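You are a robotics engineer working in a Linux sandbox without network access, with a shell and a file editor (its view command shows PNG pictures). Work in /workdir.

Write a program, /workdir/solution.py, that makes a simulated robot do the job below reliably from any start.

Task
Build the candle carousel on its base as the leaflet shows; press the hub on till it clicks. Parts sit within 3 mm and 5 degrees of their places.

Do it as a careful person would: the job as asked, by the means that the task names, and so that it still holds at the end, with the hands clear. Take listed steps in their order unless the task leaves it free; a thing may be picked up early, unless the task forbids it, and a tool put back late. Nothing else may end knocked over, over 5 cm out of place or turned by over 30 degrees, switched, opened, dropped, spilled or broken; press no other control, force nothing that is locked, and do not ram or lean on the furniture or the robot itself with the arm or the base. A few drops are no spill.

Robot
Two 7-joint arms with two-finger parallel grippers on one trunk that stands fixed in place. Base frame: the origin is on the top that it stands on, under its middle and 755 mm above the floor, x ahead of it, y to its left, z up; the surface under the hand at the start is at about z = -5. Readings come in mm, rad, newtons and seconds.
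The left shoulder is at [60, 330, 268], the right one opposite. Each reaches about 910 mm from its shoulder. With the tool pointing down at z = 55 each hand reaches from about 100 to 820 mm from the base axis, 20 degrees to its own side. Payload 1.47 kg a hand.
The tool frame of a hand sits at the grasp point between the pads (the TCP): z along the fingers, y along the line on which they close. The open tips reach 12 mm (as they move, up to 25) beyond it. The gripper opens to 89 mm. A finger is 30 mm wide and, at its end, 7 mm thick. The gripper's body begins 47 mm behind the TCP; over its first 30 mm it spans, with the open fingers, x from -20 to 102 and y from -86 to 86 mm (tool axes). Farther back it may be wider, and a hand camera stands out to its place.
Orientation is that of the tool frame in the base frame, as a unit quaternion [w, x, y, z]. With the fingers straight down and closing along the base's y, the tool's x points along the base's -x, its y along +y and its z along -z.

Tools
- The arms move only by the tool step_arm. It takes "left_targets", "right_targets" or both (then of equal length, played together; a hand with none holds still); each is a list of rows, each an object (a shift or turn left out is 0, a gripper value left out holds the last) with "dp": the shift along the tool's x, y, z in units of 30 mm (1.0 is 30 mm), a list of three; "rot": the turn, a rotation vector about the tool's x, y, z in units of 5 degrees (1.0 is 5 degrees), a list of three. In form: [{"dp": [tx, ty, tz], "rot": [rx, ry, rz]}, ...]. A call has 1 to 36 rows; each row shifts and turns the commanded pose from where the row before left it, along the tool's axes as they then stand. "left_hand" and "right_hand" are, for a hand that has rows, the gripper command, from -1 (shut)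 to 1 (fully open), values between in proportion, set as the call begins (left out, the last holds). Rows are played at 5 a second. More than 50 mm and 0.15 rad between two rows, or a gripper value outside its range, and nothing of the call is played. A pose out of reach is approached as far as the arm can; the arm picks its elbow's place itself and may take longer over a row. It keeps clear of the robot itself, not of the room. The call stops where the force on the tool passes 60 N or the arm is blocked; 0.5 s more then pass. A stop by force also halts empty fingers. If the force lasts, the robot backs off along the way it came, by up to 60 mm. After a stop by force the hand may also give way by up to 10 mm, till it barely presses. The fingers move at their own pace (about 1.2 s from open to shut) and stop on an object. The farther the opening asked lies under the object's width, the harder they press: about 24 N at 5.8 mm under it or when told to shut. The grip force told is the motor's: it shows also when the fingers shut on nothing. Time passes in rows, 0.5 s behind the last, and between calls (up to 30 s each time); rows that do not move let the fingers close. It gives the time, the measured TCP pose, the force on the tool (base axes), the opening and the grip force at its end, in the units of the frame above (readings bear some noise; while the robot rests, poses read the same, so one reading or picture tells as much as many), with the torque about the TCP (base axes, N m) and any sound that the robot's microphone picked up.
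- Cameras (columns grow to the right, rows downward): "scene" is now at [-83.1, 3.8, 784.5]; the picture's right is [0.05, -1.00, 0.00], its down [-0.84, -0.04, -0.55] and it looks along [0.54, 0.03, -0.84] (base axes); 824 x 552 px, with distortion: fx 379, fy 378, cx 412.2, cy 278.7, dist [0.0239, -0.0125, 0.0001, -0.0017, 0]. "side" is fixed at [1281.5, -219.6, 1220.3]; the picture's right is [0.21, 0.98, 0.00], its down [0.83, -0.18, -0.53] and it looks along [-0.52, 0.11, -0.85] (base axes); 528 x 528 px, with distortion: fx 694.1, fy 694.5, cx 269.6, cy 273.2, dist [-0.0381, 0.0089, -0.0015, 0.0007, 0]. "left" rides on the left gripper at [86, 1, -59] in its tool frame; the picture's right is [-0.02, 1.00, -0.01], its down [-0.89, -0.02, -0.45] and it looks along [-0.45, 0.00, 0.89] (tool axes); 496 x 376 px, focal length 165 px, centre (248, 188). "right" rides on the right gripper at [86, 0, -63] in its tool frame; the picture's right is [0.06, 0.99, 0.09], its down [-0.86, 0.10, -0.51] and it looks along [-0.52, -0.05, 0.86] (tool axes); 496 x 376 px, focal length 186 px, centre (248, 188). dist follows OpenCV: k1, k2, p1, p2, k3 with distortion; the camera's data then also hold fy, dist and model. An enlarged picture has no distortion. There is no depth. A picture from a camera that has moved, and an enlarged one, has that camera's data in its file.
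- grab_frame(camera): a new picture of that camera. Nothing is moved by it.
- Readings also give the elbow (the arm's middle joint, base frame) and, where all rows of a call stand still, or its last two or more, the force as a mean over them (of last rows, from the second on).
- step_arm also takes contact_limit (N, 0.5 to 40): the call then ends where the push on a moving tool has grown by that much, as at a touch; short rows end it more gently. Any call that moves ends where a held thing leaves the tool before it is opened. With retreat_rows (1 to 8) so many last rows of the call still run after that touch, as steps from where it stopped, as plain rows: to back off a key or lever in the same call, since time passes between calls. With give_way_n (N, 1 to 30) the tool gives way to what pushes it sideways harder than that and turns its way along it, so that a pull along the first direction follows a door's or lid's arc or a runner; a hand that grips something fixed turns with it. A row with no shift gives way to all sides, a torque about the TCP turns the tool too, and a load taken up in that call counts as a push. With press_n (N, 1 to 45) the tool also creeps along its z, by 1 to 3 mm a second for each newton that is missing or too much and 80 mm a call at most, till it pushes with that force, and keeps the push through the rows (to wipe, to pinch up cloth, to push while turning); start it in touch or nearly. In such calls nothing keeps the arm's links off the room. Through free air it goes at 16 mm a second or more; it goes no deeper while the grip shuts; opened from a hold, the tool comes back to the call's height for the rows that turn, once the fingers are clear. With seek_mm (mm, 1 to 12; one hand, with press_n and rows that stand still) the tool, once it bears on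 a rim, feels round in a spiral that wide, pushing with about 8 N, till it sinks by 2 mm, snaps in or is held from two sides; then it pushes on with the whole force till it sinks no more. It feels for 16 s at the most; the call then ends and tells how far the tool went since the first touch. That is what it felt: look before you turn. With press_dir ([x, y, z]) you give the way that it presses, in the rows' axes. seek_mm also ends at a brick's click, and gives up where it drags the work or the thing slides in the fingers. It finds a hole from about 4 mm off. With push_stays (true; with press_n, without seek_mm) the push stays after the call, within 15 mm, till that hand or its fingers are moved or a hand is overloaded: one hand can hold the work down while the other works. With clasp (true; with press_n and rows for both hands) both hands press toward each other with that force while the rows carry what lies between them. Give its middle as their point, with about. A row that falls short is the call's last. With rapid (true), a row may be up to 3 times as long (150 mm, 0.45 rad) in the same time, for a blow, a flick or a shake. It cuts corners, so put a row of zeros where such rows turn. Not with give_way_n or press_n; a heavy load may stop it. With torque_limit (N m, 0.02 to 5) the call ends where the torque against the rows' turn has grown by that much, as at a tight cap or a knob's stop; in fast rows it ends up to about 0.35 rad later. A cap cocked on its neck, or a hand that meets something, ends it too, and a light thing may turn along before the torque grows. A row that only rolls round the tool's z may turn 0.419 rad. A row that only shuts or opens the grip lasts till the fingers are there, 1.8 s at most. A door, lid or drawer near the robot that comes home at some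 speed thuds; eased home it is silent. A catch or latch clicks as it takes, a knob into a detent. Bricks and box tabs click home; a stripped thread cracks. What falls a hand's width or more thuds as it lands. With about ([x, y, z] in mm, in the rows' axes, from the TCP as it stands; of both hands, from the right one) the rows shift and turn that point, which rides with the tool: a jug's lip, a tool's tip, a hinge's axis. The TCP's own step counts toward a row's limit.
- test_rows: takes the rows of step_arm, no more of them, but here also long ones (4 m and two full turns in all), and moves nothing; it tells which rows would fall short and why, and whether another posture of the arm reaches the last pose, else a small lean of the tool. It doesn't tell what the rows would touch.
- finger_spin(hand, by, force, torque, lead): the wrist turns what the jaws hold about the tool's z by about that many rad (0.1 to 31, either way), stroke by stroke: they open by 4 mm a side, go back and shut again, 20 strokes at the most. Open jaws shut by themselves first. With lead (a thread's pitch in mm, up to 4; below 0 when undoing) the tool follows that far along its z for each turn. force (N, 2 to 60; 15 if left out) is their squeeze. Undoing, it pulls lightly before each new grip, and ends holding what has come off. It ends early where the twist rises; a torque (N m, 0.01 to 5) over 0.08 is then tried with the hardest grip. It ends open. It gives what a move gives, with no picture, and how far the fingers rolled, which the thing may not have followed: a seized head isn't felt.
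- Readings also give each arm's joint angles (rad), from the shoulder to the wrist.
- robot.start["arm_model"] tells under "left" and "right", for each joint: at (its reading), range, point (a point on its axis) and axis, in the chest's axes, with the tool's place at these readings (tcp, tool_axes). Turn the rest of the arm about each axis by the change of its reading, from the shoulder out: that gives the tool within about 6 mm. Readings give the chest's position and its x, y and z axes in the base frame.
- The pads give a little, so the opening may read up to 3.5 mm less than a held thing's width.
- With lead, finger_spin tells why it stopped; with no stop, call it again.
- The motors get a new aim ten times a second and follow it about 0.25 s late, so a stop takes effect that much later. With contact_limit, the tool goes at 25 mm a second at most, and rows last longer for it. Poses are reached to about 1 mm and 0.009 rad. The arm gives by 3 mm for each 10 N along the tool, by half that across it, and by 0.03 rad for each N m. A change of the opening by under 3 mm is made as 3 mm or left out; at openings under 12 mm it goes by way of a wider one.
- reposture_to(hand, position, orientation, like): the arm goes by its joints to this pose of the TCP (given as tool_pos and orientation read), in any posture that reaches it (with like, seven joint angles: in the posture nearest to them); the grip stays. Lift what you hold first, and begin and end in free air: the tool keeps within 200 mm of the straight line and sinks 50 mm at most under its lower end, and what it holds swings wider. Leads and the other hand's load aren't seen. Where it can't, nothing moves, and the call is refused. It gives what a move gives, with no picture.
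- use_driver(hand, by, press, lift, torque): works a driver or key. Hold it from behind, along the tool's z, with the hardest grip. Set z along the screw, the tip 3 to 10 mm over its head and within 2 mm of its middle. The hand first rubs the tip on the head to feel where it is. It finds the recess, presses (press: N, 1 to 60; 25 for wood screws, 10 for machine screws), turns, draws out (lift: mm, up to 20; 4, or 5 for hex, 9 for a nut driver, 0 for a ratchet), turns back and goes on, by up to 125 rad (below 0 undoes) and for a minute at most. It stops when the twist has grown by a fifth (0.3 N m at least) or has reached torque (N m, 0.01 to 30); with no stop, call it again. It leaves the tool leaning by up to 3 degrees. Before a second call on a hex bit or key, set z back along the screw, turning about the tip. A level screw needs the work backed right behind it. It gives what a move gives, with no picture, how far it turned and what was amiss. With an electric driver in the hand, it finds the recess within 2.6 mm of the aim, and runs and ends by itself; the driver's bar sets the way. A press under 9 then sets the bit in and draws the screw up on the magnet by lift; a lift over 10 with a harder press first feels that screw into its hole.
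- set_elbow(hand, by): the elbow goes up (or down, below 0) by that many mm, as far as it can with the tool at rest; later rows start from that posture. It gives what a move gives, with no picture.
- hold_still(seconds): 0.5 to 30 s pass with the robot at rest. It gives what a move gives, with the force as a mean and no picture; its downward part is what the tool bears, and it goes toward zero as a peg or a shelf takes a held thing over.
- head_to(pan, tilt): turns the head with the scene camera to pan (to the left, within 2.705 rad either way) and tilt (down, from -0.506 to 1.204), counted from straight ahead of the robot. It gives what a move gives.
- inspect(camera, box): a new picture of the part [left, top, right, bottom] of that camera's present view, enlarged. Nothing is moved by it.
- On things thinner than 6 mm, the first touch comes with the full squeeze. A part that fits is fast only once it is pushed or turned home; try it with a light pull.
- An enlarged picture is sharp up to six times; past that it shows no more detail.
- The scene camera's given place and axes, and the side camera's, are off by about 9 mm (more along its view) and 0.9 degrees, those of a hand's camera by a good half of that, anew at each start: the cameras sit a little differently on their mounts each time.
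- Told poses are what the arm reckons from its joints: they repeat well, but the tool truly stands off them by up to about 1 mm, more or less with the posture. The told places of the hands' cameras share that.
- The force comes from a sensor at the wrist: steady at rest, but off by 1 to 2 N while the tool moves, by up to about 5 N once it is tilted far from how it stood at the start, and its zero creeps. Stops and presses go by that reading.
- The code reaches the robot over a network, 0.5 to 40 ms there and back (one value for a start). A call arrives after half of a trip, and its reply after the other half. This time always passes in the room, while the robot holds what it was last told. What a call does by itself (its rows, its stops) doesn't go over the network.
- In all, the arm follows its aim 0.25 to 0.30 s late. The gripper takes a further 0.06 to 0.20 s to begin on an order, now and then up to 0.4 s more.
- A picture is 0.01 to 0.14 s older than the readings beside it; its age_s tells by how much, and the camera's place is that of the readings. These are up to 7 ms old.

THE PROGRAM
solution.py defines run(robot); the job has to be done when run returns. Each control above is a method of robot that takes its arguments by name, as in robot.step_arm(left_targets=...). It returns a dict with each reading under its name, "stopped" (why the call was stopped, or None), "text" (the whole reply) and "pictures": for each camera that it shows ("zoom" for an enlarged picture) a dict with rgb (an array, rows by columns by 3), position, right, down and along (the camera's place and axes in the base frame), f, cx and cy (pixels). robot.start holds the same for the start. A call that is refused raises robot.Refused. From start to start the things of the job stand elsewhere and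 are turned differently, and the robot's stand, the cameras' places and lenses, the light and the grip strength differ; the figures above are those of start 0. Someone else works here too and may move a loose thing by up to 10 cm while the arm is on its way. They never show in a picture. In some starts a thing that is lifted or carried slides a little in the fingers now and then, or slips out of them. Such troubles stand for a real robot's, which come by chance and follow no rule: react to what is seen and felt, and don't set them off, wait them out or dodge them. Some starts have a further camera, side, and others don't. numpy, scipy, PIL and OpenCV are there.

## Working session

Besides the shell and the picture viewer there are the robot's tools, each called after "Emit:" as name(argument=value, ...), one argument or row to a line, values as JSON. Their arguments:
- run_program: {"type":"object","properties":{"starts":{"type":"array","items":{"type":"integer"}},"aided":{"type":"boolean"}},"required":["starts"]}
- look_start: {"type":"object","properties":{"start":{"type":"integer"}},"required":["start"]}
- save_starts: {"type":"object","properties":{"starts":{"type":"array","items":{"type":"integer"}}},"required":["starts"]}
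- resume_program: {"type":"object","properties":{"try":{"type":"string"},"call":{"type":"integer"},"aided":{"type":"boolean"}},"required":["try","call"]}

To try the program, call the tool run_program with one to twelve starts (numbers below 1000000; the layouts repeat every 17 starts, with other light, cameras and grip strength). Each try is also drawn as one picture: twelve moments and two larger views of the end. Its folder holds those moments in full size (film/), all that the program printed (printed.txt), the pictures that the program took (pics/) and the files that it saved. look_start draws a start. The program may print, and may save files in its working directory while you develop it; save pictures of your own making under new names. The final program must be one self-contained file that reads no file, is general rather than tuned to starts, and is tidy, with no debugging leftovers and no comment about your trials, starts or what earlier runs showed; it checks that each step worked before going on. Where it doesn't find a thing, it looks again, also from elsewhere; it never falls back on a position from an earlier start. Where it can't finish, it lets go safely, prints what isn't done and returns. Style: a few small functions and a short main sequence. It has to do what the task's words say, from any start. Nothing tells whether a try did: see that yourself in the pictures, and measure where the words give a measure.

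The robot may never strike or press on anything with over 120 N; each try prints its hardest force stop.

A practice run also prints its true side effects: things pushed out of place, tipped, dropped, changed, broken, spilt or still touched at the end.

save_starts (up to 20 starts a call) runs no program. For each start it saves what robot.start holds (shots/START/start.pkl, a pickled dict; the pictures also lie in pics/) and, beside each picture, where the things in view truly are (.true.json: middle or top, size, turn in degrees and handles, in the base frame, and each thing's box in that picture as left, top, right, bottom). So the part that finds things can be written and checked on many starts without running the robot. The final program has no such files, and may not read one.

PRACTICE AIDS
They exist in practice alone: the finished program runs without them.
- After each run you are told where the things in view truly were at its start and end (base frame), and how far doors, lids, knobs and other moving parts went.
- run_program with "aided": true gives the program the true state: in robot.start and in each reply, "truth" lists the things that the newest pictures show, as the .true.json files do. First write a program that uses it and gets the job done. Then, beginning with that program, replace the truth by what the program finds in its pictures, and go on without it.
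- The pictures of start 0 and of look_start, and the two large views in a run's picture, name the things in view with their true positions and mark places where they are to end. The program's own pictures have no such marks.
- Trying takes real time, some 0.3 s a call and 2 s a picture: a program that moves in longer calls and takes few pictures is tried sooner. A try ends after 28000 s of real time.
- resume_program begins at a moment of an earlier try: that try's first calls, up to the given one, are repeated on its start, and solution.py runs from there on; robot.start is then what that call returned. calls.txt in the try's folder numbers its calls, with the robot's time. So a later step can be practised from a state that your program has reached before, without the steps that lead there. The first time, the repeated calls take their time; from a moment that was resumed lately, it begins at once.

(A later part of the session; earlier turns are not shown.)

```bash
cd /workdir/dev; cat src/a_geometry.py src/b_parts.py
```

```text
"""Builds the candle carousel on its base, in the order of the leaflet.

Each part is a set of convex pieces. The same pieces are matched to the edges in the pictures and
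serve to keep the hands clear. Lengths are in mm and poses are 4 x 4 matrices in the base frame.
"""
import collections
import functools
import itertools

import cv2
import numpy as np
from numpy.linalg import inv, norm
from scipy.spatial import ConvexHull
from scipy.spatial.transform import Rotation


class Setback(Exception):
    """A step did not work; it may be tried again."""


class Astray(Setback):
    """The carousel has been moved."""


class Fallen(Setback):
    """A part has left the fingers."""


class Hopeless(Exception):
    """A step cannot be done."""


# ---------------------------------------------------------------- poses

STILL = np.eye(4)


def pose_of(position, rotation=STILL[:3, :3]):
    pose = np.eye(4)
    pose[:3, :3], pose[:3, 3] = rotation, position
    return pose


def shift(x=0.0, y=0.0, z=0.0):
    return pose_of((x, y, z))


def turn(axis, degrees):
    i, j = {'x': (1, 2), 'y': (2, 0), 'z': (0, 1)}[axis]
    pose, angle = np.eye(4), np.radians(degrees)
    pose[i, i] = pose[j, j] = np.cos(angle)
    pose[j, i], pose[i, j] = np.sin(angle), -np.sin(angle)
    return pose


def twist(step):
    """The pose for a shift and a rotation vector."""
    return pose_of(step[:3], Rotation.from_rotvec(step[3:]).as_matrix())


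def rotation_vector(pose):
    return Rotation.from_matrix(pose[..., :3, :3]).as_rotvec()


def place_points(pose, points):
    """Points given in a pose, or in each of several, as seen from outside."""
    origin = pose[:3, 3] if pose.ndim == 2 else pose[..., None, :3, 3]
    return np.asarray(points) @ pose[..., :3, :3].swapaxes(-1, -2) + origin


def unit(vectors):
    return vectors / (norm(vectors, axis=-1, keepdims=True) + 1e-12)


def degrees_between(a, b):
    return np.degrees(np.arccos(np.clip(unit(a) @ unit(b), -1, 1)))


def heading(vector):
    return np.degrees(np.arctan2(vector[1], vector[0]))


def wrap(angle, period=360):
    return (angle + period / 2) % period - period / 2


def distance(a, b):
    return norm(a[:3, 3] - b[:3, 3])


def tilt_of(pose):
    return degrees_between(pose[:3, 2], STILL[:3, 2])


# ---------------------------------------------------------------- shapes

def batches(rows, size):
    """Slices that cover the rows, for work that would take much memory all at once."""
    return [slice(first, first + size) for first in range(0, len(rows), size)]


def box(x0, x1, y0, y1, z0, z1):
    return np.array(list(itertools.product((x0, x1), (y0, y1), (z0, z1))), float)


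def lathe(*profile, x=0.0, y=0.0):
    """Corners of a solid of revolution through the given (radius, height) pairs."""
    count = 4 * int(3 + 1.6 * np.sqrt(max(radius for radius, _ in profile)))
    angles = np.arange(count) * 2 * np.pi / count
    return np.vstack([np.c_[x + radius * np.cos(angles), y + radius * np.sin(angles), np.full(count, z)]
                      for radius, z in profile])


def spot(radius, z, x=0.0, y=0.0):
    """A round mark on a level face, such as the mouth of a hole."""
    return lathe((radius, z - 0.02), (radius, z + 0.02), x=x, y=y)


BEVELS = unit(np.array([way for way in itertools.product((-1, 0, 1), repeat=3) if any(way)]))


def hull_of(corners):
    """Bounding planes and true edges (two ends, two faces) of the convex hull."""
    hull = ConvexHull(corners)
    planes, face = np.unique(hull.equations.round(6) + 0.0, axis=0, return_inverse=True)
    edges = [(*np.delete(triangle, k), face[i], face[j]) for i, triangle in enumerate(hull.simplices)
             for k, j in enumerate(hull.neighbors[i]) if face[i] < face[j]]
    edges = np.array(edges)
    bevels = np.c_[BEVELS, -(corners @ BEVELS.T).max(0)]
    return np.vstack([planes, bevels]), corners[edges[:, :2]], edges[:, 2:]


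def along_edges(ends, step):
    """Evenly spread points on the edges, with the edge of each."""
    lengths = norm(ends[:, 1] - ends[:, 0], axis=1)
    passed = np.cumsum(lengths)
    marks = np.arange(step / 2, passed[-1], step)
    edge = np.searchsorted(passed, marks)
    share = ((passed[edge] - marks) / lengths[edge])[:, None]
    return ends[edge, 0] * share + ends[edge, 1] * (1 - share), edge


class Shape:
    """Convex pieces, each given as (colour, corners)."""

    def __init__(self, *pieces):
        planes, ends, faces = zip(*(hull_of(corners) for _, corners in pieces))
        self.first = np.cumsum([0] + [len(p) for p in planes[:-1]])
        self.planes, self.ends = np.vstack(planes), np.vstack(ends)
        self.faces = np.vstack([f + first for f, first in zip(faces, self.first)])
        self.piece = np.repeat(np.arange(len(pieces)), [len(e) for e in ends])
        self.pieces, self.colours = pieces, np.array([colour for colour, _ in pieces])
        self.corners = np.vstack([corners for _, corners in pieces])
        self.middle = (self.corners.min(0) + self.corners.max(0)) / 2
        self.radius = norm(self.corners - self.middle, axis=1).max()

    def skin(self):
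        points = np.vstack([self.corners, along_edges(self.ends, 2.0)[0]])
        return points[np.unique((points * 6 / self.radius).round(), axis=0, return_index=True)[1]]

    def holes(self):
        return Shape(*(piece for piece in self.pieces if piece[0] == 'hole'))

    def heights(self, points):
        return points @ self.planes[:, :3].T + self.planes[:, 3]

    def gaps(self, points):
        """How far each point is at least from the shape; below zero inside it."""
        return np.maximum.reduceat(self.heights(points), self.first, axis=1).min(1)

    def crossed(self, eye, points, beyond=1.0):
        """For each point and piece: does the line of sight pass through the piece?"""
        at_eye = self.heights(eye) + 0.3
        slope = self.heights(points) + 0.3 - at_eye + 1e-9
        meet = -at_eye / slope
        enter = np.maximum.reduceat(np.where(slope < 0, meet, 0), self.first, axis=1)
        leave = np.minimum.reduceat(np.where(slope > 0, meet, beyond), self.first, axis=1)
        return enter < np.minimum(leave, beyond)

    def outline(self, eye, step):
        """Points of the visible outline, with their outward directions and colours."""
        facing = self.heights(eye) > 0
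        rim = np.flatnonzero(facing[self.faces[:, 0]] != facing[self.faces[:, 1]])
        points, edge = along_edges(self.ends[rim], step)
        edge = rim[edge]
        outward = unit(np.cross(self.ends[edge, 1] - self.ends[edge, 0], points - eye))
        bisector = self.planes[self.faces[edge], :3].sum(1)
        outward *= np.sign((outward * bisector).sum(1))[:, None]
        colours = self.colours[self.piece[edge]]
        blends = self.crossed(eye, points + outward, 9.0) & (colours[:, None] == self.colours)
        seen = ~self.crossed(eye, points).any(1) & ~blends.any(1)
        return points[seen], outward[seen], colours[seen]


class Balls:
    """A part of the robot, as a cluster of balls."""

    def __init__(self, centres, radii):
        self.centres, self.radii = centres, radii

    def hides(self, eye, points):
        apart = norm(self.centres - eye, axis=1) > self.radii + 10
        centres, radii = self.centres[apart] - eye, self.radii[apart]
        hidden = np.zeros(len(points), bool)
        for rows in batches(points, 1000):
            ahead = unit(points[rows] - eye) @ centres.T
            nearest = np.clip(ahead, 0, norm(points[rows] - eye, axis=1)[:, None])
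            hidden[rows] = ((centres ** 2).sum(1) - 2 * nearest * ahead + nearest ** 2 < radii ** 2).any(1)
        return hidden


def string_of_balls(start, end, radius, pitch=0.8):
    """Rows of centre and radius."""
    count = 1 + int(np.ceil(norm(np.subtract(end, start)) / radius / pitch))
    return np.c_[np.linspace(start, end, count), np.full(count, radius)]


def stem_roll(degrees):
    """A turn of a vane about its stem."""
    return shift(z=6) @ turn('x', degrees) @ shift(z=-6)


def vane_blade():
    half = [(38, 8), (92, 26), (100, 18)]
    flat = [(x, side * y, z) for x, y in half for side in (-1, 1) for z in (4.75, 7.25)]
    return place_points(stem_roll(30), flat)


def easel_rib(y):
    return np.array([(x, y + side, z) for x, z in ((88, 3), (-69, 3), (-17, 190)) for side in (-1.5, 1.5)])


MAT_THICKNESS, VANE_SAG = 12, 2.5
SHAPES = {
    'base': Shape(('brown', lathe((98, 8), (100, 10), (100, 28), (98, 30))),
                  ('brass', lathe((16, 30), (16, 32.5))),
                  ('brass', lathe((4, 32.5), (4, 47), (3, 48))),
                  *[('hole', spot(4.8, 30, x=x)) for x in (-70, 70)],
                  *[('hole', spot(19.8, 30, y=y)) for y in (-74.2, 74.2)]),
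    'turntable': Shape(('white', lathe((49.3, 0), (50, 0.7), (50, 11.3), (49.3, 12))),
                       ('wood', lathe((9, 12), (9, 89))),
                       ('brass', lathe((4, 89), (4, 135), (3, 136))),
                       ('hole', spot(4.8, 12, x=34))),
    'snowman': Shape(('wood', lathe((3.8, 0), (4.5, 0.7), (4.5, 11))),
                     ('white', lathe((8, 11), (11.7, 14.5), (13.5, 20), (13.5, 23), (12, 28), (8.3, 32))),
                     ('white', lathe((8, 32), (10, 38), (10.4, 42), (9.5, 46), (7.5, 49))),
                     ('black', lathe((10.3, 49), (10.3, 51.5))),
                     ('black', lathe((7, 51.5), (7, 63)))),
    'fir': Shape(('wood', lathe((3.8, 0), (4.5, 0.7), (4.5, 11))),
                 ('brown', lathe((10.5, 11), (10.5, 23))),
                 ('green', lathe((14, 23), (7, 39))),
                 ('green', lathe((12, 39), (5.7, 54))),
                 ('green', lathe((9, 54), (0.4, 73)))),
    'tealight': Shape(('metal', lathe((18.3, 0), (19, 0.7), (19, 21.5))), ('white', spot(18.7, 21.5))),
    'post': Shape(('wood', lathe((3.8, 0), (4.5, 0.7), (4.5, 12))),
                  ('red', lathe((7.3, 12), (8, 12.7), (8, 111.3), (7.3, 112))),
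                  ('wood', lathe((4.5, 112), (4.5, 123.3), (3.8, 124)))),
    'beam': Shape(('brown', box(-85, 85, -12, 12, 0, 12)),
                  *[('hole', spot(5.15 if x else 4.5, z, x=x)) for x in (-70, 0, 70) for z in (0, 12)]),
    'hub': Shape(('red', lathe((36.3, 0), (37, 0.7), (37, 15.3), (36.3, 16))),
                 ('brass', lathe((8.5, 16), (8.5, 36), (0.6, 50))),
                 *[('hole', place_points(turn('z', angle), box(19.3, 30.7, -3.7, 3.7, z - 0.02, z + 0.02)))
                   for angle in range(0, 360, 60) for z in (0, 16)]),
    'vane': Shape(('wood', box(-7, 40, -5.9, 5.9, 0, 11.8)), ('wood', vane_blade()),
                  ('wood', box(-5.4, 5.4, -3.4, 3.4, -14, 0))),
    'holder': Shape(('grey', box(-14, 14, -14, 14, 0, 16)), ('hole', spot(5, 16))),
    'bump': Shape(('grey', lathe((20, 0), (20, 16)))),
    'trestles': Shape(('grey', box(-55, 55, -25, 25, -8, 0))),
    'mat': Shape(('mat', box(-450, 450, -140, 140, -MAT_THICKNESS, 0))),
    'easel': Shape(('card', place_points(shift(96) @ turn('y', -30), box(-4, 0, -213, 213, 2, 299))),
                   ('card', box(-98, 96, -210, 210, 0, 3)), *[('card', easel_rib(y)) for y in (-138, 138)]),
    'trunk': Shape(('dark', lathe((65, -10), (65, 330), x=-15)), ('dark', lathe((60, 330), (60, 900), x=-55)),
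                   *[('dark', lathe((60, -10), (60, 170), x=60, y=y)) for y in (-330, 330)]),
}

SHAPES['pegless vane'] = Shape(*SHAPES['vane'].pieces[:2])

# The ways each kind lies on a level top and propped on something, as (pitch, roll).
RESTS = {'turntable': [(0, 0), (110, 0)], 'snowman': [(0, 0), (96, 0)], 'fir': [(0, 0), (97, 0)],
         'tealight': [(0, 0), (90, 0), (180, 0)], 'post': [(0, 0), (90, 0)], 'beam': [(0, 0), (0, 90)],
         'hub': [(0, 0), (137, 0)], 'easel': [(0, 0), (-100, 0)],
         'vane': [(11, -30), (0, -58), (-8, -79), (-8, 98), (0, 134), (0, 163)]}
PROPPED = {'tealight': [(35, 0)], 'hub': [(90, 0)], 'vane': [(3, 0), (0, -20)]}
# The turn about its axis after which a kind looks the same; 0 for the round ones.
PERIODS = {'base': 180, 'mat': 180, 'beam': 180, 'hub': 60, 'holder': 90, 'snowman': 0, 'fir': 0,
           'tealight': 0, 'post': 0}

# The steps of the leaflet: the kind of part, what takes it, and its seats there.
LEAFLET = [('turntable', 'base', [shift(z=32.5)]),
           ('snowman', 'turntable', [shift(34, 0, 1)]),
           ('fir', 'turntable', [shift(-34, 0, 1)]),
           ('tealight', 'base', [shift(0, y, 18) for y in (-74.2, 74.2)]),
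           ('post', 'base', [shift(x, 0, 18) for x in (-70, 70)]),
           ('beam', 'base', [shift(z=130)]),
           ('hub', 'turntable', [shift(z=120.5)]),
           ('vane', 'hub', [turn('z', angle) @ shift(25, 0, 16) for angle in range(0, 360, 60)])]
PARTS = {kind: len(seats) for kind, _, seats in LEAFLET}
ROTOR = 'turntable', 'snowman', 'fir', 'hub', 'vane'
# How far above its seat each kind begins to enter.
ENTRIES = {'turntable': 16, 'snowman': 11, 'fir': 11, 'tealight': 12, 'post': 12, 'beam': 39, 'hub': 16, 'vane': 14}
```

```bash
cd /workdir/dev; cat src/c_vision.py src/d_search.py
```

```text
# ---------------------------------------------------------------- pictures

class Thing:
    """Something in the room, as far as it is known."""

    def __init__(self, kind, pose, shape=None):
        self.kind, self.pose, self.shape = kind, pose, shape or SHAPES[kind]
        self.score, self.failures, self.parent, self.seat = 0.0, 0, None, None

    def copy(self, pose=None):
        return Thing(self.kind, self.pose if pose is None else pose, self.shape)

    def holes(self):
        return Thing(self.kind, self.pose, self.shape.holes)

    @property
    def middle(self):
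        return place_points(self.pose, self.shape.middle)

    def local(self, points):
        return (points - self.pose[:3, 3]) @ self.pose[:3, :3]

    def hides(self, eye, points):
        rays = points - eye
        share = np.clip((rays @ (self.middle - eye)) / (rays ** 2).sum(1), 0, 1)
        hidden = norm(eye + share[:, None] * rays - self.middle, axis=1) < self.shape.radius
        if hidden.any():
            hidden[hidden] = self.shape.crossed(self.local(eye), self.local(points[hidden])).any(1)
        return hidden


ANY, WARM_WHITE = (-999, 999), (1.04, 1.0, 0.96)
COLOURS = {  # ranges of hue (degrees), saturation and brightness
    'brown': ((12, 44), (0.38, 1), (0.12, 0.78)), 'brass': ((-5, 50), (0.6, 1), (0.2, 1)),
    'wood': ((22, 52), (0.27, 0.82), (0.3, 1)), 'red': ((-20, 21), (0.5, 1), (0.22, 1)),
    'green': ((100, 145), (0.52, 1), (0.14, 0.65)), 'mat': ((95, 170), (0.19, 0.8), (0.1, 0.6)),
    'white': (ANY, (0, 0.28), (0.3, 1)), 'grey': (ANY, (0, 0.34), (0.12, 0.85)),
    'black': (ANY, (0, 0.5), (0, 0.3)), 'card': (ANY, (0, 0.36), (0.25, 1)),
}


def colour_gains(rgb):
    """What undoes the cast of a camera, so that the many white and grey things come out a warm white."""
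    pixels = rgb[::3, ::3].reshape(-1, 3).astype(float)
    pixels = np.vstack([pixels[(pixels.min(1) > 70) & (pixels.max(1) < 240)], WARM_WHITE])
    tints, cast = pixels / pixels.mean(1, keepdims=True), np.ones(3)
    for spread in 0.12, 0.08, 0.06, 0.06:
        cast = np.average(tints, 0, np.exp(-((tints - cast) ** 2).sum(1) / spread ** 2) + 1e-9)
    return np.clip(WARM_WHITE / cast, 0.9, 1.1)


def likeness(rgb, colour):
    """How well each pixel suits the colour, from 0 to 1."""
    hue, saturation, brightness = cv2.split(cv2.cvtColor(rgb / np.float32(255), cv2.COLOR_RGB2HSV))
    result = 1.0
    for value, (low, high), fade in zip((wrap(hue - 120) + 120, saturation, brightness), COLOURS[colour],
                                        (12, 0.1, 0.1)):
        result = result * np.clip(1 + np.minimum(value - low, high - value) / fade, 0, 1)
    return result


def edge_value(step, inner=None, outer=None):
    """What an edge counts for, given how well its two sides suit the colour expected inside."""
    value = step ** 2 / (step ** 2 + 14 ** 2)
    return value if inner is None else value * (0.12 + 0.88 * inner) * (1 - 0.35 * outer)


def sample(image, pixels):
    return cv2.remap(image, pixels.astype(np.float32), None, cv2.INTER_LINEAR, borderMode=cv2.BORDER_REPLICATE)


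class View:
    """A picture with its camera, and the parts of the robot that stand before it."""

    def __init__(self, rgb, pose, focal, centre, blockers=()):
        self.rgb, self.pose, self.focal, self.centre = rgb, pose, focal, np.array(centre)
        self.blockers = list(blockers)
        self.size = np.array(rgb.shape[1::-1])
        self.levels = {}

    @property
    def eye(self):
        return self.pose[:3, 3]

    def project(self, points):
        seen = (points - self.eye) @ self.pose[:3, :3]
        return self.centre + self.focal * seen[..., :2] / np.maximum(seen[..., 2:], 1)

    def shows(self, points, border=3):
        pixels = self.project(points)
        return ((pixels > border) & (pixels < self.size - 1 - border)).all(-1)

    def level(self, blur):
        """The blurred picture and its edge tensor, scaled to read the height of a step."""
        if blur not in self.levels:
            smooth = cv2.GaussianBlur(self.rgb.astype(np.float32), (0, 0), blur)
            gain, tensor = np.hypot(blur, 1.0) * 0.31, np.zeros_like(smooth[..., :2])
            for channel in np.moveaxis(smooth, 2, 0):
                dx, dy = cv2.Sobel(channel, -1, 1, 0, scale=gain), cv2.Sobel(channel, -1, 0, 1, scale=gain)
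                tensor[..., 0] += dx * dx - dy * dy
                tensor[..., 1] += 2 * dx * dy
            self.levels[blur] = smooth, tensor
        return self.levels[blur]


def view_of(picture, blockers=()):
    axes = Rotation.from_matrix(np.c_[picture['right'], picture['down'], picture['along']]).as_matrix()
    centre = picture['cx'] - 0.5, picture['cy'] - 0.5
    return View(picture['rgb'], pose_of(picture['position'], axes), picture['f'], centre, blockers)


def floor_grid(floor, low, high, pixel):
    x, y = np.arange(low[0], high[0], pixel), np.arange(high[1], low[1], -pixel)
    return np.stack(np.broadcast_arrays(x, y[:, None], floor), 2, dtype=np.float32)


def from_above(views, floor, low, high, pixel):
    """Pictures from one camera place, redrawn as one that looks straight down on the floor."""
    eye, ground = views[0].eye, floor_grid(floor, low, high, pixel)
    rgb, best = np.zeros(ground.shape, np.uint8), np.full(ground.shape[:2], -np.inf)
    for view in views:
        blur = 0.4 * pixel * view.focal / norm(np.r_[(low + high) / 2, floor] - eye)
        smooth = cv2.GaussianBlur(view.rgb, (0, 0), blur)
        for rows in batches(ground, 100):
            pixels = view.project(ground[rows])
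            inside = np.minimum(np.minimum(pixels, view.size - pixels).min(2), 3) + view.focal * 1e-4
            better = inside > best[rows]
            rgb[rows][better], best[rows][better] = sample(smooth, pixels)[better], inside[better]
    centre = (eye[0] - low[0]) / pixel, (high[1] - eye[1]) / pixel
    return View(rgb, pose_of(eye) @ turn('x', 180), (eye[2] - floor) / pixel, centre, views[0].blockers)


# ---------------------------------------------------------------- matching shapes to edges

BLURS = 0.8, 1.5, 3.0


class Match:
    """The edges of a view that lie across the outline of a thing, up to reach (mm) from it."""

    def __init__(self, thing, view, reach, others):
        step = max(thing.shape.radius / 40, 1.0, 2 * norm(thing.middle - view.eye) / view.focal)
        points, outward, colours = thing.shape.outline(thing.local(view.eye), step)
        points, outward = place_points(thing.pose, points), outward @ thing.pose[:3, :3].T
        seen = view.shows(points)
        for other in [*others, *view.blockers]:
            if other is not thing:
                seen[seen] = ~other.hides(view.eye, points[seen])
        self.share = seen.mean() if len(seen) else 0.0
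        self.view, self.points, self.colours = view, points[seen], colours[seen]
        self.normals = unit(outward[seen] @ view.pose[:3, :2])
        depth = np.median((self.points - view.eye) @ view.pose[:3, 2]) if seen.any() else np.inf
        self.spread = max(0.8, reach * view.focal / depth / 2)
        self.offsets = np.linspace(-3, 3, 33) * self.spread
        self.strength = self.edges() if seen.any() else np.zeros((0, len(self.offsets)))

    def edges(self):
        blur = min(BLURS, key=lambda value: abs(value - self.spread / 4))
        smooth, tensor = self.view.level(blur)
        normals = self.normals[:, None]
        pixels = self.view.project(self.points)[:, None] + self.offsets[:, None] * normals
        doubled = np.dstack([normals[..., 0] ** 2 - normals[..., 1] ** 2, 2 * normals[..., 0] * normals[..., 1]])
        step = np.sqrt(np.maximum((sample(tensor, pixels) * doubled).sum(2), 0))
        peak = np.zeros(step.shape, bool)
        peak[:, 1:-1] = (step[:, 1:-1] > step[:, :-2]) & (step[:, 1:-1] >= step[:, 2:])
        inner, outer = (sample(smooth, pixels + side * (1 + 1.5 * blur) * normals) for side in (-1, 1))
        for colour in set(self.colours):
            rows = self.colours == colour
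            sides = [likeness(side[rows], colour) for side in (inner, outer) if colour in COLOURS]
            step[rows] = edge_value(step[rows], *sides)
        return step * peak

    def pull(self, moved):
        """For outline points moved by so many pixels: how far to their edges, and how surely."""
        weights = self.strength * np.exp(-0.5 * ((self.offsets - moved[:, None]) / self.spread) ** 2)
        sure = weights.max(1, initial=0)
        weights = weights ** 2
        return (weights @ self.offsets) / (weights.sum(1) + 1e-12) - moved, sure

    def sure(self):
        return self.pull(np.zeros(len(self.points)))[1]

    def slopes(self, frame):
        """How the outline moves in the picture with a small twist in the given frame."""
        view = self.view
        seen = (self.points - view.eye) @ view.pose[:3, :3]
        lean = (self.normals * seen[:, :2]).sum(1) / seen[:, 2]
        across = (np.c_[self.normals, -lean] * view.focal / seen[:, 2:]) @ view.pose[:3, :3].T
        return np.c_[across @ frame[:3, :3], np.cross(self.points - frame[:3, 3], across) @ frame[:3, :3]]


def leeway(mm, degrees):
    """Expected errors of a pose, for three shifts and three turns."""
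    return np.maximum(np.r_[np.broadcast_to(mm, 3), np.radians(np.broadcast_to(degrees, 3))], 1e-5)


def fit(things, views, errors, reach, others=(), frame=None, mount_errors=leeway(0, 0)):
    """Moves the things as one body till their outlines lie on the edges of the views.

    With mount_errors the cameras are corrected too, all alike; that correction is returned.
    """
    frame = pose_of(things[0].middle) if frame is None else frame
    scale, total = np.r_[errors, mount_errors], np.zeros(12)
    poses, cameras = [thing.pose for thing in things], [view.pose for view in views]
    for factor in 0.6 ** np.arange(max(3, 1 + int(np.log(reach / 0.3) / 0.51))):
        matches = [Match(thing, view, reach * factor, [*things, *others]) for view in views for thing in things]
        slopes = [np.c_[match.slopes(frame), -match.slopes(match.view.pose)] * scale for match in matches]
        step = np.zeros(12)
        for _ in range(4):
            normal, right = np.eye(12), -(total + step)
            for match, slope in zip(matches, slopes):
                way, sure = match.pull(slope @ step)
                weighted = slope.T * sure / (2 * match.spread) ** 2
                normal, right = normal + weighted @ slope, right + weighted @ way
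            step += np.linalg.solve(normal, right)
        total += step
        motion, mount = frame @ twist((total * scale)[:6]) @ inv(frame), twist((total * scale)[6:])
        for thing, pose in zip(things, poses):
            thing.pose = motion @ pose
        for view, pose in zip(views, cameras):
            view.pose = pose @ mount
    return mount


def support(things, views, others, reach):
    """How much of the outlines lies on edges, less what wrong outlines would find by chance."""
    return sum((Match(thing, view, reach, others).sure() - 0.3).sum() for thing in things for view in views)


def agreement(thing, views, others=(), reach=0.8):
    """How well the views bear out the thing, from 0 to 1. Faint edges all round outweigh a few strong ones."""
    matches = [Match(thing, view, reach, others) for view in views]
    sure = np.concatenate([match.sure() for match in matches])
    share = max(match.share for match in matches)
    return np.mean([sure, np.minimum(sure / 0.3, 1)]) * min(1.0, share / 0.4) if len(sure) else 0.0


# ---------------------------------------------------------------- searching a picture

DIRECTIONS = 16


class Chart:
    """A view from above, with maps of where it shows edges that the known things do not account for."""

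    def __init__(self, views, floor, low, high, known=(), slack=3.0):
        self.floor, self.low, self.high, self.slack = floor, np.array(low, float), np.array(high, float), slack
        self.view = view = from_above(views, floor, self.low, self.high, slack / 2)
        ground = floor_grid(floor, self.low, self.high, 2 * slack)
        points = ground.reshape(-1, 3)
        shown = np.any([source.shows(points) for source in views], 0)
        screens = [thing for thing in known if thing.kind == 'easel']
        for screen in view.blockers + screens:
            shown[shown] = ~screen.hides(view.eye, points[shown])
        self.open = cv2.resize(shown.reshape(ground.shape[:2]).astype(np.uint8), view.size)
        for thing in known:
            if thing not in screens:
                blot_out(self.open, view.project(Match(thing, view, 1, known).points), 2)
        self.maps = {}

    def edge_maps(self, colour):
        if colour not in self.maps:
            smooth, tensor = self.view.level(BLURS[0])
            suits = likeness(smooth, colour) if colour in COLOURS else None
            layers = []
            for angle in np.arange(DIRECTIONS) * 2 * np.pi / DIRECTIONS:
                step = np.sqrt(np.maximum(tensor @ np.float32([np.cos(2 * angle), np.sin(2 * angle)]), 0))
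                sides = [cv2.warpAffine(suits, np.c_[np.eye(2), [way * np.cos(angle), way * np.sin(angle)]],
                                        self.view.size) for way in (1.6, -1.6) if suits is not None]
                near = cv2.dilate(edge_value(step, *sides) * self.open, np.ones((3, 3), np.uint8))
                layers.append(np.pad(cv2.blur(near, (3, 3))[1:-1, 1:-1] * 255, 1).astype(np.uint8))
            self.maps[colour] = np.array(layers)
        return self.maps[colour]

    def scores(self, kind, rest, xs, ys):
        """How well the outline of the kind, lying so, meets the edges at each grid point."""
        view, rest = self.view, shift(z=self.floor) @ rest
        eye = place_points(inv(shift(xs.mean(), ys.mean()) @ rest), view.eye)
        points, outward, colours = rough_outline(kind, *np.round(6 * unit(eye - SHAPES[kind].middle)))
        points, outward = place_points(rest, points), outward @ rest[:3, :3].T
        scale = view.focal / np.maximum(view.eye[2] - points[:, 2:], 20)
        columns = view.centre[0] + scale * (points[:, :1] + xs - view.eye[0])
        rows = view.centre[1] - scale * (points[:, 1:2] + ys - view.eye[1])
        columns, rows = (np.clip(a + 0.5, 0, n - 1).astype(np.int32) for a, n in zip((columns, rows), view.size))
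        layer = np.round(np.arctan2(-outward[:, 1], outward[:, 0]) * DIRECTIONS / 2 / np.pi).astype(np.int32)
        rows = (layer[:, None] % DIRECTIONS * view.size[1] + rows) * view.size[0]
        total = sum(self.edge_maps(colour).take(rows[colours == colour, None, :] + columns[colours == colour, :, None])
                    .sum(0, np.uint16) for colour in set(colours))
        return total / (255 * len(points))

    def search(self, kind, count, centre, reach, anyhow=False):
        """The likeliest poses of the kind within reach of the centre; no more than four at any one place."""
        step, found, chosen = self.slack, [], []
        side = min(50 * step, (self.view.eye[2] - self.floor) / 3)
        for x, y in itertools.product(*(np.arange(a, b, side) for a, b in zip(self.low, self.high))):
            if norm(centre[:2] - (x + side / 2, y + side / 2)) > reach + 0.7 * side:
                continue
            xs, ys = x + np.arange(0, side, step), y + np.arange(0, side, step)
            for ways in rest_poses(kind, self.slack, anyhow):
                scores = np.array([self.scores(kind, way, xs, ys) for way in ways])
                best = scores.max(0)
                for i, j in zip(*np.nonzero((best == cv2.dilate(best, np.ones((9, 9)))) & (best > 0.2))):
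                    found.append((best[i, j], shift(xs[i], ys[j], self.floor) @ ways[scores[:, i, j].argmax()]))
        for _, pose in sorted(found, key=lambda item: -item[0])[:10 * count]:
            thing = Thing(kind, pose)
            if len(chosen) < count and sum(norm(thing.middle - other.middle) < 6 * step for other in chosen) < 4:
                chosen.append(thing)
        return chosen


def blot_out(mask, pixels, radius):
    for pixel in pixels.round().astype(int):
        cv2.circle(mask, pixel.tolist(), radius, 0, -1)


@functools.cache
def rough_outline(kind, *direction):
    shape = SHAPES[kind]
    eye = shape.middle + unit(np.array(direction) + 0.01) * (500 + shape.radius)
    outline = shape.outline(eye, shape.radius / 40)
    chosen = np.linspace(0, len(outline[0]) - 1, 48).astype(int)
    return [values[chosen] for values in outline]


def resting(kind, pitch, roll):
    """The pose of the kind lying so on the level z = 0, with its middle over the origin."""
    shape, rest = SHAPES[kind], turn('y', pitch) @ turn('x', roll)
    x, y, _ = place_points(rest, shape.middle)
    return shift(-x, -y, -place_points(rest, shape.corners)[:, 2].min()) @ rest


@functools.cache
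def rest_poses(kind, slack, anyhow):
    """For each way the kind lies as a rule, or can lean anyhow, its poses all round."""
    ways = RESTS.get(kind, [(0, 0)]) + PROPPED.get(kind, [])
    if anyhow:
        ways = itertools.product(*((range(-60, 61, 20), range(-60, 91, 30)) if kind in ('vane', 'beam')
                                   else (range(0, 181, 18), [0])))
    step = min(30, np.degrees(3 * slack / SHAPES[kind].radius))
    return [[turn('z', yaw) @ resting(kind, pitch, roll)
             for yaw in np.arange(0, (360 if pitch % 180 or roll else PERIODS.get(kind, 360)) + 0.1, step)]
            for pitch, roll in ways]


def settle(thing, views, others, reach=5):
    """Fits a thing that rests on something. Only a vane leans freely; the rest mostly stand or lie."""
    lean = 12 if thing.kind == 'vane' else 9 if tilt_of(thing.pose) > 4 else 1 if thing.kind in PARTS else 0
    fit([thing], views, leeway((reach, reach, 0.8 * reach), (lean, lean, 15)), reach, others)
    if PERIODS.get(thing.kind) == 0:
        axis = thing.pose[:3, 2]
        thing.pose = pose_of(thing.pose[:3, 3]) @ turn('z', heading(axis)) @ turn('y', tilt_of(thing.pose))
    thing.score = agreement(thing, views, others)
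    return thing.score


def pick_out(candidates, view, others, least):
    """The candidates that the view bears out; no edge counts for two things."""
    def pixels_of(thing):
        return view.project(Match(thing, view, 1, others).points)

    unclaimed, chosen = np.ones(view.rgb.shape[:2], np.uint8), []
    for thing in others:
        if thing.kind in PARTS:
            blot_out(unclaimed, pixels_of(thing), 2)
    for thing in sorted(candidates, key=lambda candidate: -settle(candidate, [view], others)):
        if thing.score > least:
            pixels = pixels_of(thing)
            thing.score *= unclaimed[tuple(pixels.round().astype(int).T[::-1])].mean()
        if thing.score > least:
            chosen.append(thing)
            blot_out(unclaimed, pixels, 2)
    return chosen
```

```bash
cd /workdir/dev; cat src/e_arm.py src/f_shop.py
```

```text
# ---------------------------------------------------------------- the robot

OPEN = 89
PARKED = np.array([0.7, -0.3, -0.5, 0.9, 0.0, 1.2, 0.0])
LONGEST_LEG = np.array([0.9, 0.9, 1.2, 1.0, 1.6, 1.6, 3.0])
# The links as (link, from, to, radius), measured from the shoulder with all joints at zero.
LINKS = [(0, (0, 0, 0), (0, -28, 0), 48), (1, (0, 0, 0), (0, 72, 0), 48), (1, (0, 72, 40), (0, 65, 115), 54),
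         (1, (0, 65, 115), (0, 0, 150), 49), (2, (0, 0, 150), (0, 0, 215), 46), (2, (0, 0, 215), (52, 0, 293), 48),
         (3, (52, -65, 293), (52, 65, 293), 48), (3, (15, 0, 340), (-25, 0, 430), 75),
         (4, (-25, 0, 430), (-25, 0, 520), 46), (4, (-25, 0, 520), (-25, -55, 590), 42),
         (5, (-25, -55, 635), (-25, 30, 635), 46), (5, (-25, 0, 635), (-101, 0, 625), 46),
         (5, (-101, 0, 625), (-101, 0, 690), 44)]
# The gripper's body and camera as (from, to, radius) in the tool frame.
BODY = [((-7, -40, -60), (-7, 40, -60), 15), ((16, -40, -60), (16, 40, -60), 15), ((3, -27, -82), (3, 27, -82), 30),
        ((2, -18, -112), (2, 18, -112), 35), ((0, -10, -148), (0, 10, -148), 41),
        ((-45, -6, -95), (-45, 6, -95), 18), ((-45, -6, -112), (-45, 6, -112), 18),
        ((-40, 0, -168), (-42, 0, -168), 17), ((93, 0, -80), (93, 0, -84), 23), ((40, 0, -125), (90, 0, -100), 15)]


def finger_tip(gap):
    """How far the finger tips reach beyond the TCP."""
    return np.sqrt(55 ** 2 - (gap / 2 - 8.2) ** 2) - 29.4


@functools.cache
def gripper_balls(gap):
    tip, inner = finger_tip(gap), gap / 2
    joint, knuckle = (0, inner + 12, tip - 46), (0, 53 + 0.36 * gap, -38 - 0.3 * gap)
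    finger = [((-12, inner + 3.5, tip - back), (12, inner + 3.5, tip - back), 3.5) for back in (3.5, 9, 17, 26, 36)]
    finger += [((0, inner + 6, tip - 15), joint, 8), (joint, knuckle, 10), (knuckle, (0, 40, -80), 11)]
    balls = np.vstack([string_of_balls(*row, 1.2) for row in finger])
    return np.vstack([balls, balls * (1, -1, 1, 1), *(string_of_balls(*row) for row in BODY)])


class Camera:
    """Where a camera sits on what carries it; how that differs from what is told, and how far the carrier is off."""

    def __init__(self, name, picture, carrier=STILL):
        self.name, self.whole, self.mount, self.bias = name, view_of(picture), STILL, np.zeros(3)
        self.offset, self.gains = inv(carrier) @ self.whole.pose, colour_gains(picture['rgb'])
        self.whole.rgb = self.balanced(self.whole.rgb)

    def balanced(self, rgb):
        return np.minimum(rgb * self.gains + 0.5, 255).astype(np.uint8)

    def box_round(self, carrier, point, radius):
        """The part of the picture that shows so much round the point."""
        view = self.whole
        view.pose = carrier @ self.offset @ self.mount
        depth = max((point - view.eye) @ view.pose[:3, 2], 1)
        half = view.size * np.clip(radius * view.focal / depth / view.size[1], 1 / 12, 1 / 2)
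        centre = np.clip(view.project(point), half, view.size - half)
        return np.r_[centre - half, centre + half].round().astype(int).tolist()


class Arm:
    """One arm: its geometry, its latest readings and what it holds."""

    def __init__(self, robot, side):
        start, model = robot.start, robot.start['arm_model'][side]
        chest = pose_of(start['chest position'], np.transpose(start['chest axes']))
        self.robot, self.side = robot, side
        self.load, self.grip, self.hold, self.clicked, self.bumps = None, None, None, False, 0
        self.pivots, self.axes = place_points(chest, model['point']), unit(model['axis'] @ chest[:3, :3].T)
        self.at, self.limits = np.array(model['at']), np.transpose(model['range'])
        self.tool = chest @ pose_of(model['tcp'], np.transpose(model['tool_axes']))
        self.screws = np.zeros((7, 4, 4))
        self.screws[:, :3, :3] = np.cross(np.eye(3), self.axes[:, None])
        self.screws[:, :3, 3] = np.cross(self.pivots, self.axes)
        straight = inv(self.frames(np.zeros(7))) @ pose_of(self.shoulder)
        strings = [(link, string_of_balls(*place_points(straight[link], [a, b]), r)) for link, a, b, r in LINKS]
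        self.link_of = np.concatenate([[link] * len(balls) for link, balls in strings])
        self.link_balls = np.vstack([balls for _, balls in strings])
        self.camera = Camera(side, start['pictures'][side], self.told_pose(start))
        self.note(start)

    @property
    def shoulder(self):
        return self.pivots[0]

    @property
    def parked(self):
        return abs(self.joints - PARKED)[:4].max() < 0.25

    def frames(self, joints):
        """How each link has moved from where the model has it."""
        angles = (joints - self.at)[..., None, None]
        steps = STILL + np.sin(angles) * self.screws + (1 - np.cos(angles)) * (self.screws @ self.screws)
        return np.stack(list(itertools.accumulate(np.moveaxis(steps, -3, 0), np.matmul)), -3)

    def tool_at(self, joints):
        return self.frames(joints)[..., 6, :, :] @ self.tool

    def links_at(self, joints):
        frames = self.frames(joints)[..., self.link_of, :, :]
        return place_points(frames, self.link_balls[:, None, :3])[..., 0, :], self.link_balls[:, 3]

    def hand_at(self, poses, gap=None):
        balls = gripper_balls(round(self.gap if gap is None else gap))
        return place_points(poses, balls[:, :3]), balls[:, 3]

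    def balls(self):
        return Balls(*map(np.concatenate, zip(self.links_at(self.joints), self.hand_at(self.pose))))

    def first_guess(self, poses, swing):
        """Rough joint angles for tool poses, with the elbow swung out by so much."""
        wrists = place_points(poses, [(0, 0, -200)])[:, 0] - self.shoulder
        joints = np.tile([0, 0.3, swing, 1.6, 0, 1.3, 0], (len(poses), 1))
        joints[:, 0] = np.arctan2(wrists[:, 1], wrists[:, 0]) * self.axes[0, 2] - 0.7 * swing
        relative = inv(self.tool_at(joints)) @ poses
        roll = np.arctan2(relative[:, 1, 0] - relative[:, 0, 1], relative[:, 0, 0] + relative[:, 1, 1])
        joints[:, 6] = roll * (self.axes[6] @ self.tool[:3, 2])
        return joints

    def solve(self, poses, joints):
        """Joint angles for tool poses, found from the given ones, and which of them reach."""
        joints, busy = joints.copy(), np.ones(len(poses), bool)
        for _ in range(16):
            if not busy.any():
                break
            frames = self.frames(joints[busy])
            tools = frames[:, 6] @ self.tool
            axes = (frames[..., :3, :3] @ self.axes[..., None])[..., 0]
            levers = tools[:, None, :3, 3] - place_points(frames, self.pivots[:, None])[..., 0, :]
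            slopes = np.dstack([np.cross(axes, levers) / 300, axes])
            slopes[:, 2] = 0
            error = np.c_[(poses[busy] - tools)[:, :3, 3] / 300, rotation_vector(poses[busy] @ inv(tools))]
            step = (slopes @ np.linalg.solve(slopes.swapaxes(1, 2) @ slopes + 1e-3 * np.eye(6), error[..., None]))
            joints[busy] += (step / np.maximum(1, 1.5 * abs(step).max(1, keepdims=True)))[..., 0]
            busy[busy] = abs(error).max(1) > 0.005
        within = ((joints > self.limits[0] + 0.08) & (joints < self.limits[1] - 0.08)).all(1)
        return joints, ~busy & within & (joints[:, 3] > 0.6) & (abs(joints[:, 4]) < 2.2)

    def told_pose(self, reply):
        w, x, y, z = reply[f'{self.side}_orientation']
        return pose_of(reply[f'{self.side}_tool_pos'], Rotation.from_quat([x, y, z, w]).as_matrix())

    def note(self, reply):
        """Takes in the readings of a reply; returns why the call was stopped, if it was."""
        self.pose = pose_of(self.camera.bias) @ self.told_pose(reply)
        self.joints = np.array(reply[f'{self.side}_joint angles'])
        self.gap, self.squeeze = reply[f'{self.side}_finger_gap'], reply[f'{self.side}_grasp_force']
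        self.clicked |= any(sound in reply.get('text', '').partition('heard')[2] for sound in ('snap', 'click'))
        self.bumps += 'blocked' in (reply.get('stopped') or '')
        if self.load:
            self.load.pose = self.pose @ inv(self.hold)
        return reply.get('stopped')

    def step(self, rows, **options):
        return self.note(self.robot.step_arm(**{f'{self.side}_targets': rows}, **options))

    def rest(self):
        self.note(self.robot.hold_still(seconds=0.5))

    def set_gap(self, gap):
        self.step([{}], **{f'{self.side}_hand': float(np.clip(2 * gap / OPEN - 1, -1, 1))})

    def glide(self, target, pace=20.0, **options):
        """Moves the tool straight to the target, pace mm a row; returns why it stopped short, if it did."""
        way, swing = (target - self.pose)[:3, 3], rotation_vector(inv(self.pose) @ target)
        count = int(np.ceil(max(norm(way) / pace, norm(swing) / 0.08, 1)))
        axes = self.pose[:3, :3] @ Rotation.from_rotvec(np.outer(np.arange(count) / count, swing)).as_matrix()
        rows = [{'dp': dp.tolist(), 'rot': (np.degrees(swing) / count / 5).tolist()} for dp in way @ axes / count / 30]
        stops = (self.step(rows[some], **options) for some in batches(rows, 36))
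        return next(filter(None, stops), None)

    def reposture(self, pose, joints):
        x, y, z, w = Rotation.from_matrix(pose[:3, :3]).as_quat().tolist()
        return self.note(self.robot.reposture_to(hand=self.side, position=(pose[:3, 3] - self.camera.bias).tolist(),
                                                 orientation=[w, x, y, z], like=joints.tolist()))

    def swing(self, joints, target=None):
        """Turns the joints evenly to these angles, leg by leg, and ends exactly at the target."""
        legs = int(np.ceil(max(1, *abs(joints - self.joints) / LONGEST_LEG)))
        path = np.linspace(self.joints, joints, 5 * legs + 1)[1:]
        poses = self.tool_at(path)
        if target is not None:
            poses[-1] = target
        for angles, leg in zip(path[4::5], np.split(poses, legs)):
            try:
                stopped = self.reposture(leg[-1], angles)
            except self.robot.Refused:
                stopped = next(filter(None, map(self.glide, leg)), None)
            if stopped or distance(self.pose, leg[-1]) > 15:
                raise Setback(stopped or f'the {self.side} arm has not got where it should')


# ---------------------------------------------------------------- moving clear of things

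FAR = 40.0
# How much more room is left while the cameras are not yet set right.
WARY = 20.0
SWINGS = 0.0, -0.6, 0.6, -1.1


class Shop:
    """The robot and what it knows of its surroundings."""

    def __init__(self, robot):
        self.robot, self.arms = robot, [Arm(robot, side) for side in ('right', 'left')]
        self.things, self.built, self.uneven, self.head = [], [], [], None
        self.floor, self.wary, self.dice = 7.0, WARY, np.random.default_rng(0)

    def whim(self, part):
        """A cost by chance, so that what has failed with a part is not tried in just the same way again."""
        return self.dice.uniform(0, 1.5 * np.clip(part.failures - 1, 0, 3))

    def the(self, kind):
        return next(thing for thing in self.things if thing.kind == kind and (kind not in PARTS or thing in self.built))

    def loose(self, kind):
        return [thing for thing in self.things if thing.kind == kind and thing not in self.built]

    def besides(self, *things):
        return [thing for thing in self.things if thing not in things]

    def arms_by_distance(self, thing):
        return sorted(self.arms, key=lambda arm: norm(arm.shoulder - thing.middle))

    def off_mat(self, point):
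        """How far beside the mat the point is."""
        mat = self.the('mat')
        return norm(np.maximum(abs(mat.local(point)) - mat.shape.corners.max(0), 0)[:2])

    def floor_at(self, point):
        return self.floor - MAT_THICKNESS * (self.off_mat(point) > 0)

    def gaps(self, centres, radii, things):
        """For each cluster of balls, how far it stays from the table, from the trunk and from each thing."""
        lows = centres[..., 2] - radii
        columns = [lows.min(1) - (self.floor - MAT_THICKNESS)]
        for thing in [Thing('trunk', STILL), *things]:
            top = place_points(thing.pose, thing.shape.corners)[:, 2].max()
            rows, balls = np.nonzero(lows < top + FAR)
            close = norm(centres[rows, balls] - thing.middle, axis=1) - radii[balls] < thing.shape.radius + FAR / 2
            rows, balls, column = rows[close], balls[close], np.full(len(centres), FAR)
            for part in batches(rows, 4000):
                gaps = thing.shape.gaps(thing.local(centres[rows[part], balls[part]])) - radii[balls[part]]
                np.minimum.at(column, rows[part], gaps)
            columns.append(column)
        return np.array(columns).T


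def crowding(gaps, least, fade):
    """What it costs to come so near to things; endless where a gap is under the least."""
    return np.where(gaps.min(1) < least, np.inf, 3 * np.exp(-gaps / fade).sum(1))


def cut_off(shop, arm, joints):
    """For each posture: would the bulge of the shoulder have to pass through the easel to get there?"""
    sweep = np.c_[np.linspace(-2, 2, 41), np.tile(PARKED[1:], (41, 1))]
    tight = sweep[shop.gaps(*arm.links_at(sweep), [shop.the('easel')])[:, -1] < 3, 0]
    return ((joints[:, :1] - tight) * (PARKED[0] - tight) < 0).any(1)


def strain(shop, arm, joints, reached):
    """What each posture costs for being near a limit, stretched out, close to something or cut off."""
    cost, ok = np.full(len(joints), np.inf), joints[reached]
    tall = [thing for thing in shop.things if thing is not arm.load and thing.kind not in ('mat', 'holder')]
    limits = np.c_[0.6 - ok[:, 3], ok[:, 3] - 3, -abs(ok[:, 5]), 1.5 * (abs(ok[:, 6]) - 3)]
    margin = shop.wary / 2 + 5 * min(arm.bumps, 3)
    cost[reached] = (2.5 * crowding(shop.gaps(*arm.links_at(ok), tall) - margin, -margin, 8)
                     + 3 * np.exp(limits / 0.15).sum(1) + 0.5 * abs(ok[:, 2]) + 50 * cut_off(shop, arm, ok))
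    return cost


def postures(shop, arm, poses):
    """The easiest joint angles for each tool pose, and their cost."""
    joints, cost = np.zeros((len(poses), 7)), np.full(len(poses), np.inf)
    for swing in SWINGS:
        rows = np.flatnonzero(cost > 0.5 * abs(swing) + 0.2)
        if len(rows):
            found, reached = arm.solve(poses[rows], arm.first_guess(poses[rows], swing))
            costs = strain(shop, arm, found, reached)
            better = costs < cost[rows]
            joints[rows[better]], cost[rows[better]] = found[better], costs[better]
    return joints, cost


def gaps_along(shop, arm, path, swell=0.0):
    """For each posture, how far the arm stays from the table and from each thing, with hand and load so much bigger."""
    tools = arm.tool_at(path)
    clusters = [arm.links_at(path), arm.hand_at(tools)]
    if arm.load:
        skin = arm.load.shape.skin
        clusters.append((place_points(tools @ inv(arm.hold), skin), np.full(len(skin), 1.0)))
    centres, radii = zip(*clusters)
    return shop.gaps(np.hstack(centres), np.r_[radii[0], np.concatenate(radii[1:]) + swell], shop.besides(arm.load))


def leg_cost(shop, arm, start, end, usual):
    """The cost of turning the joints evenly, and how much nearer than usual that comes to a thing."""
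    path = np.linspace(start, end, 5 + int(norm((end - start) * (55, 55, 30, 40, 12, 20, 8))))
    gaps = gaps_along(shop, arm, path)[1:]
    steps = norm(np.diff(arm.tool_at(path)[:, :3, 3], axis=0), axis=1) + 1
    squeeze = (np.minimum(usual, FAR / 2) - gaps).max()
    cost = steps @ np.exp(-np.maximum(gaps, 0) / 9).sum(1) / 4 + steps.sum() / 150 + max(0, squeeze)
    return (np.inf if (gaps < np.minimum(usual - 3, 2)).any() else cost), squeeze


def postures_near(arm, joints):
    """Postures to go by: with the hand straight up, tipped back or swung at the shoulder, and with the arm raised."""
    tools = np.array([shift(z=rise) for rise in (50, 110, 180)]) @ arm.tool_at(joints)
    raised, reached = arm.solve(tools, np.tile(joints, (len(tools), 1)))
    at_shoulder = np.pad([(0, -0.2), (0, -0.55), (0.25, -0.2), (-0.25, -0.2)], ((0, 0), (0, 5)))
    return [*raised[reached], *(joints + at_shoulder), np.r_[joints[0], -0.2, joints[2], 1.4, joints[4:]]]


def leg_ends(shop, arm, start, end):
    """Postures that divide a way into legs. The hand strays on a long leg, so near things they are short."""
    length, middle = (abs(end - start) / LONGEST_LEG).max(), (start + end) / 2
    if length < 0.2 or length < 1 and gaps_along(shop, arm, np.linspace(start, end, 13), 100 * length).min() > 0:
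        return [end]
    return leg_ends(shop, arm, start, middle) + leg_ends(shop, arm, middle, end)


def travel(shop, arm, joints, target=None):
    """Takes the arm to a posture, by way of higher ones where things are near."""
    if joints is not PARKED:
        park(shop, *(other for other in shop.arms if other is not arm))
    usual = gaps_along(shop, arm, np.array([arm.joints, joints])).min(0)
    stops = [arm.joints, joints]
    leg = functools.cache(lambda a, b: leg_cost(shop, arm, stops[a], stops[b], usual))
    routes = [(0, 1)]
    if leg(0, 1)[1] > 1:
        firsts, lasts = (postures_near(arm, stop) for stop in stops)
        stops += firsts + lasts
        ways = [()] + [(index,) for index in range(2, len(stops))]
        routes = [(0, *a, *b, 1) for a in ways[:1 + len(firsts)] for b in [(), *ways[1 + len(firsts):]]]
    costs = [sum(1 + leg(*pair)[0] for pair in itertools.pairwise(route)) for route in routes]
    if not np.isfinite(min(costs)):
        raise Setback(f'there is no clear way for the {arm.side} arm')
    for a, b in itertools.pairwise(routes[np.argmin(costs)]):
        for end in leg_ends(shop, arm, stops[a], stops[b]):
            arm.swing(end, target if end is joints else None)


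def park(shop, *arms):
    for arm in arms:
        if not arm.parked:
            travel(shop, arm, PARKED)
```

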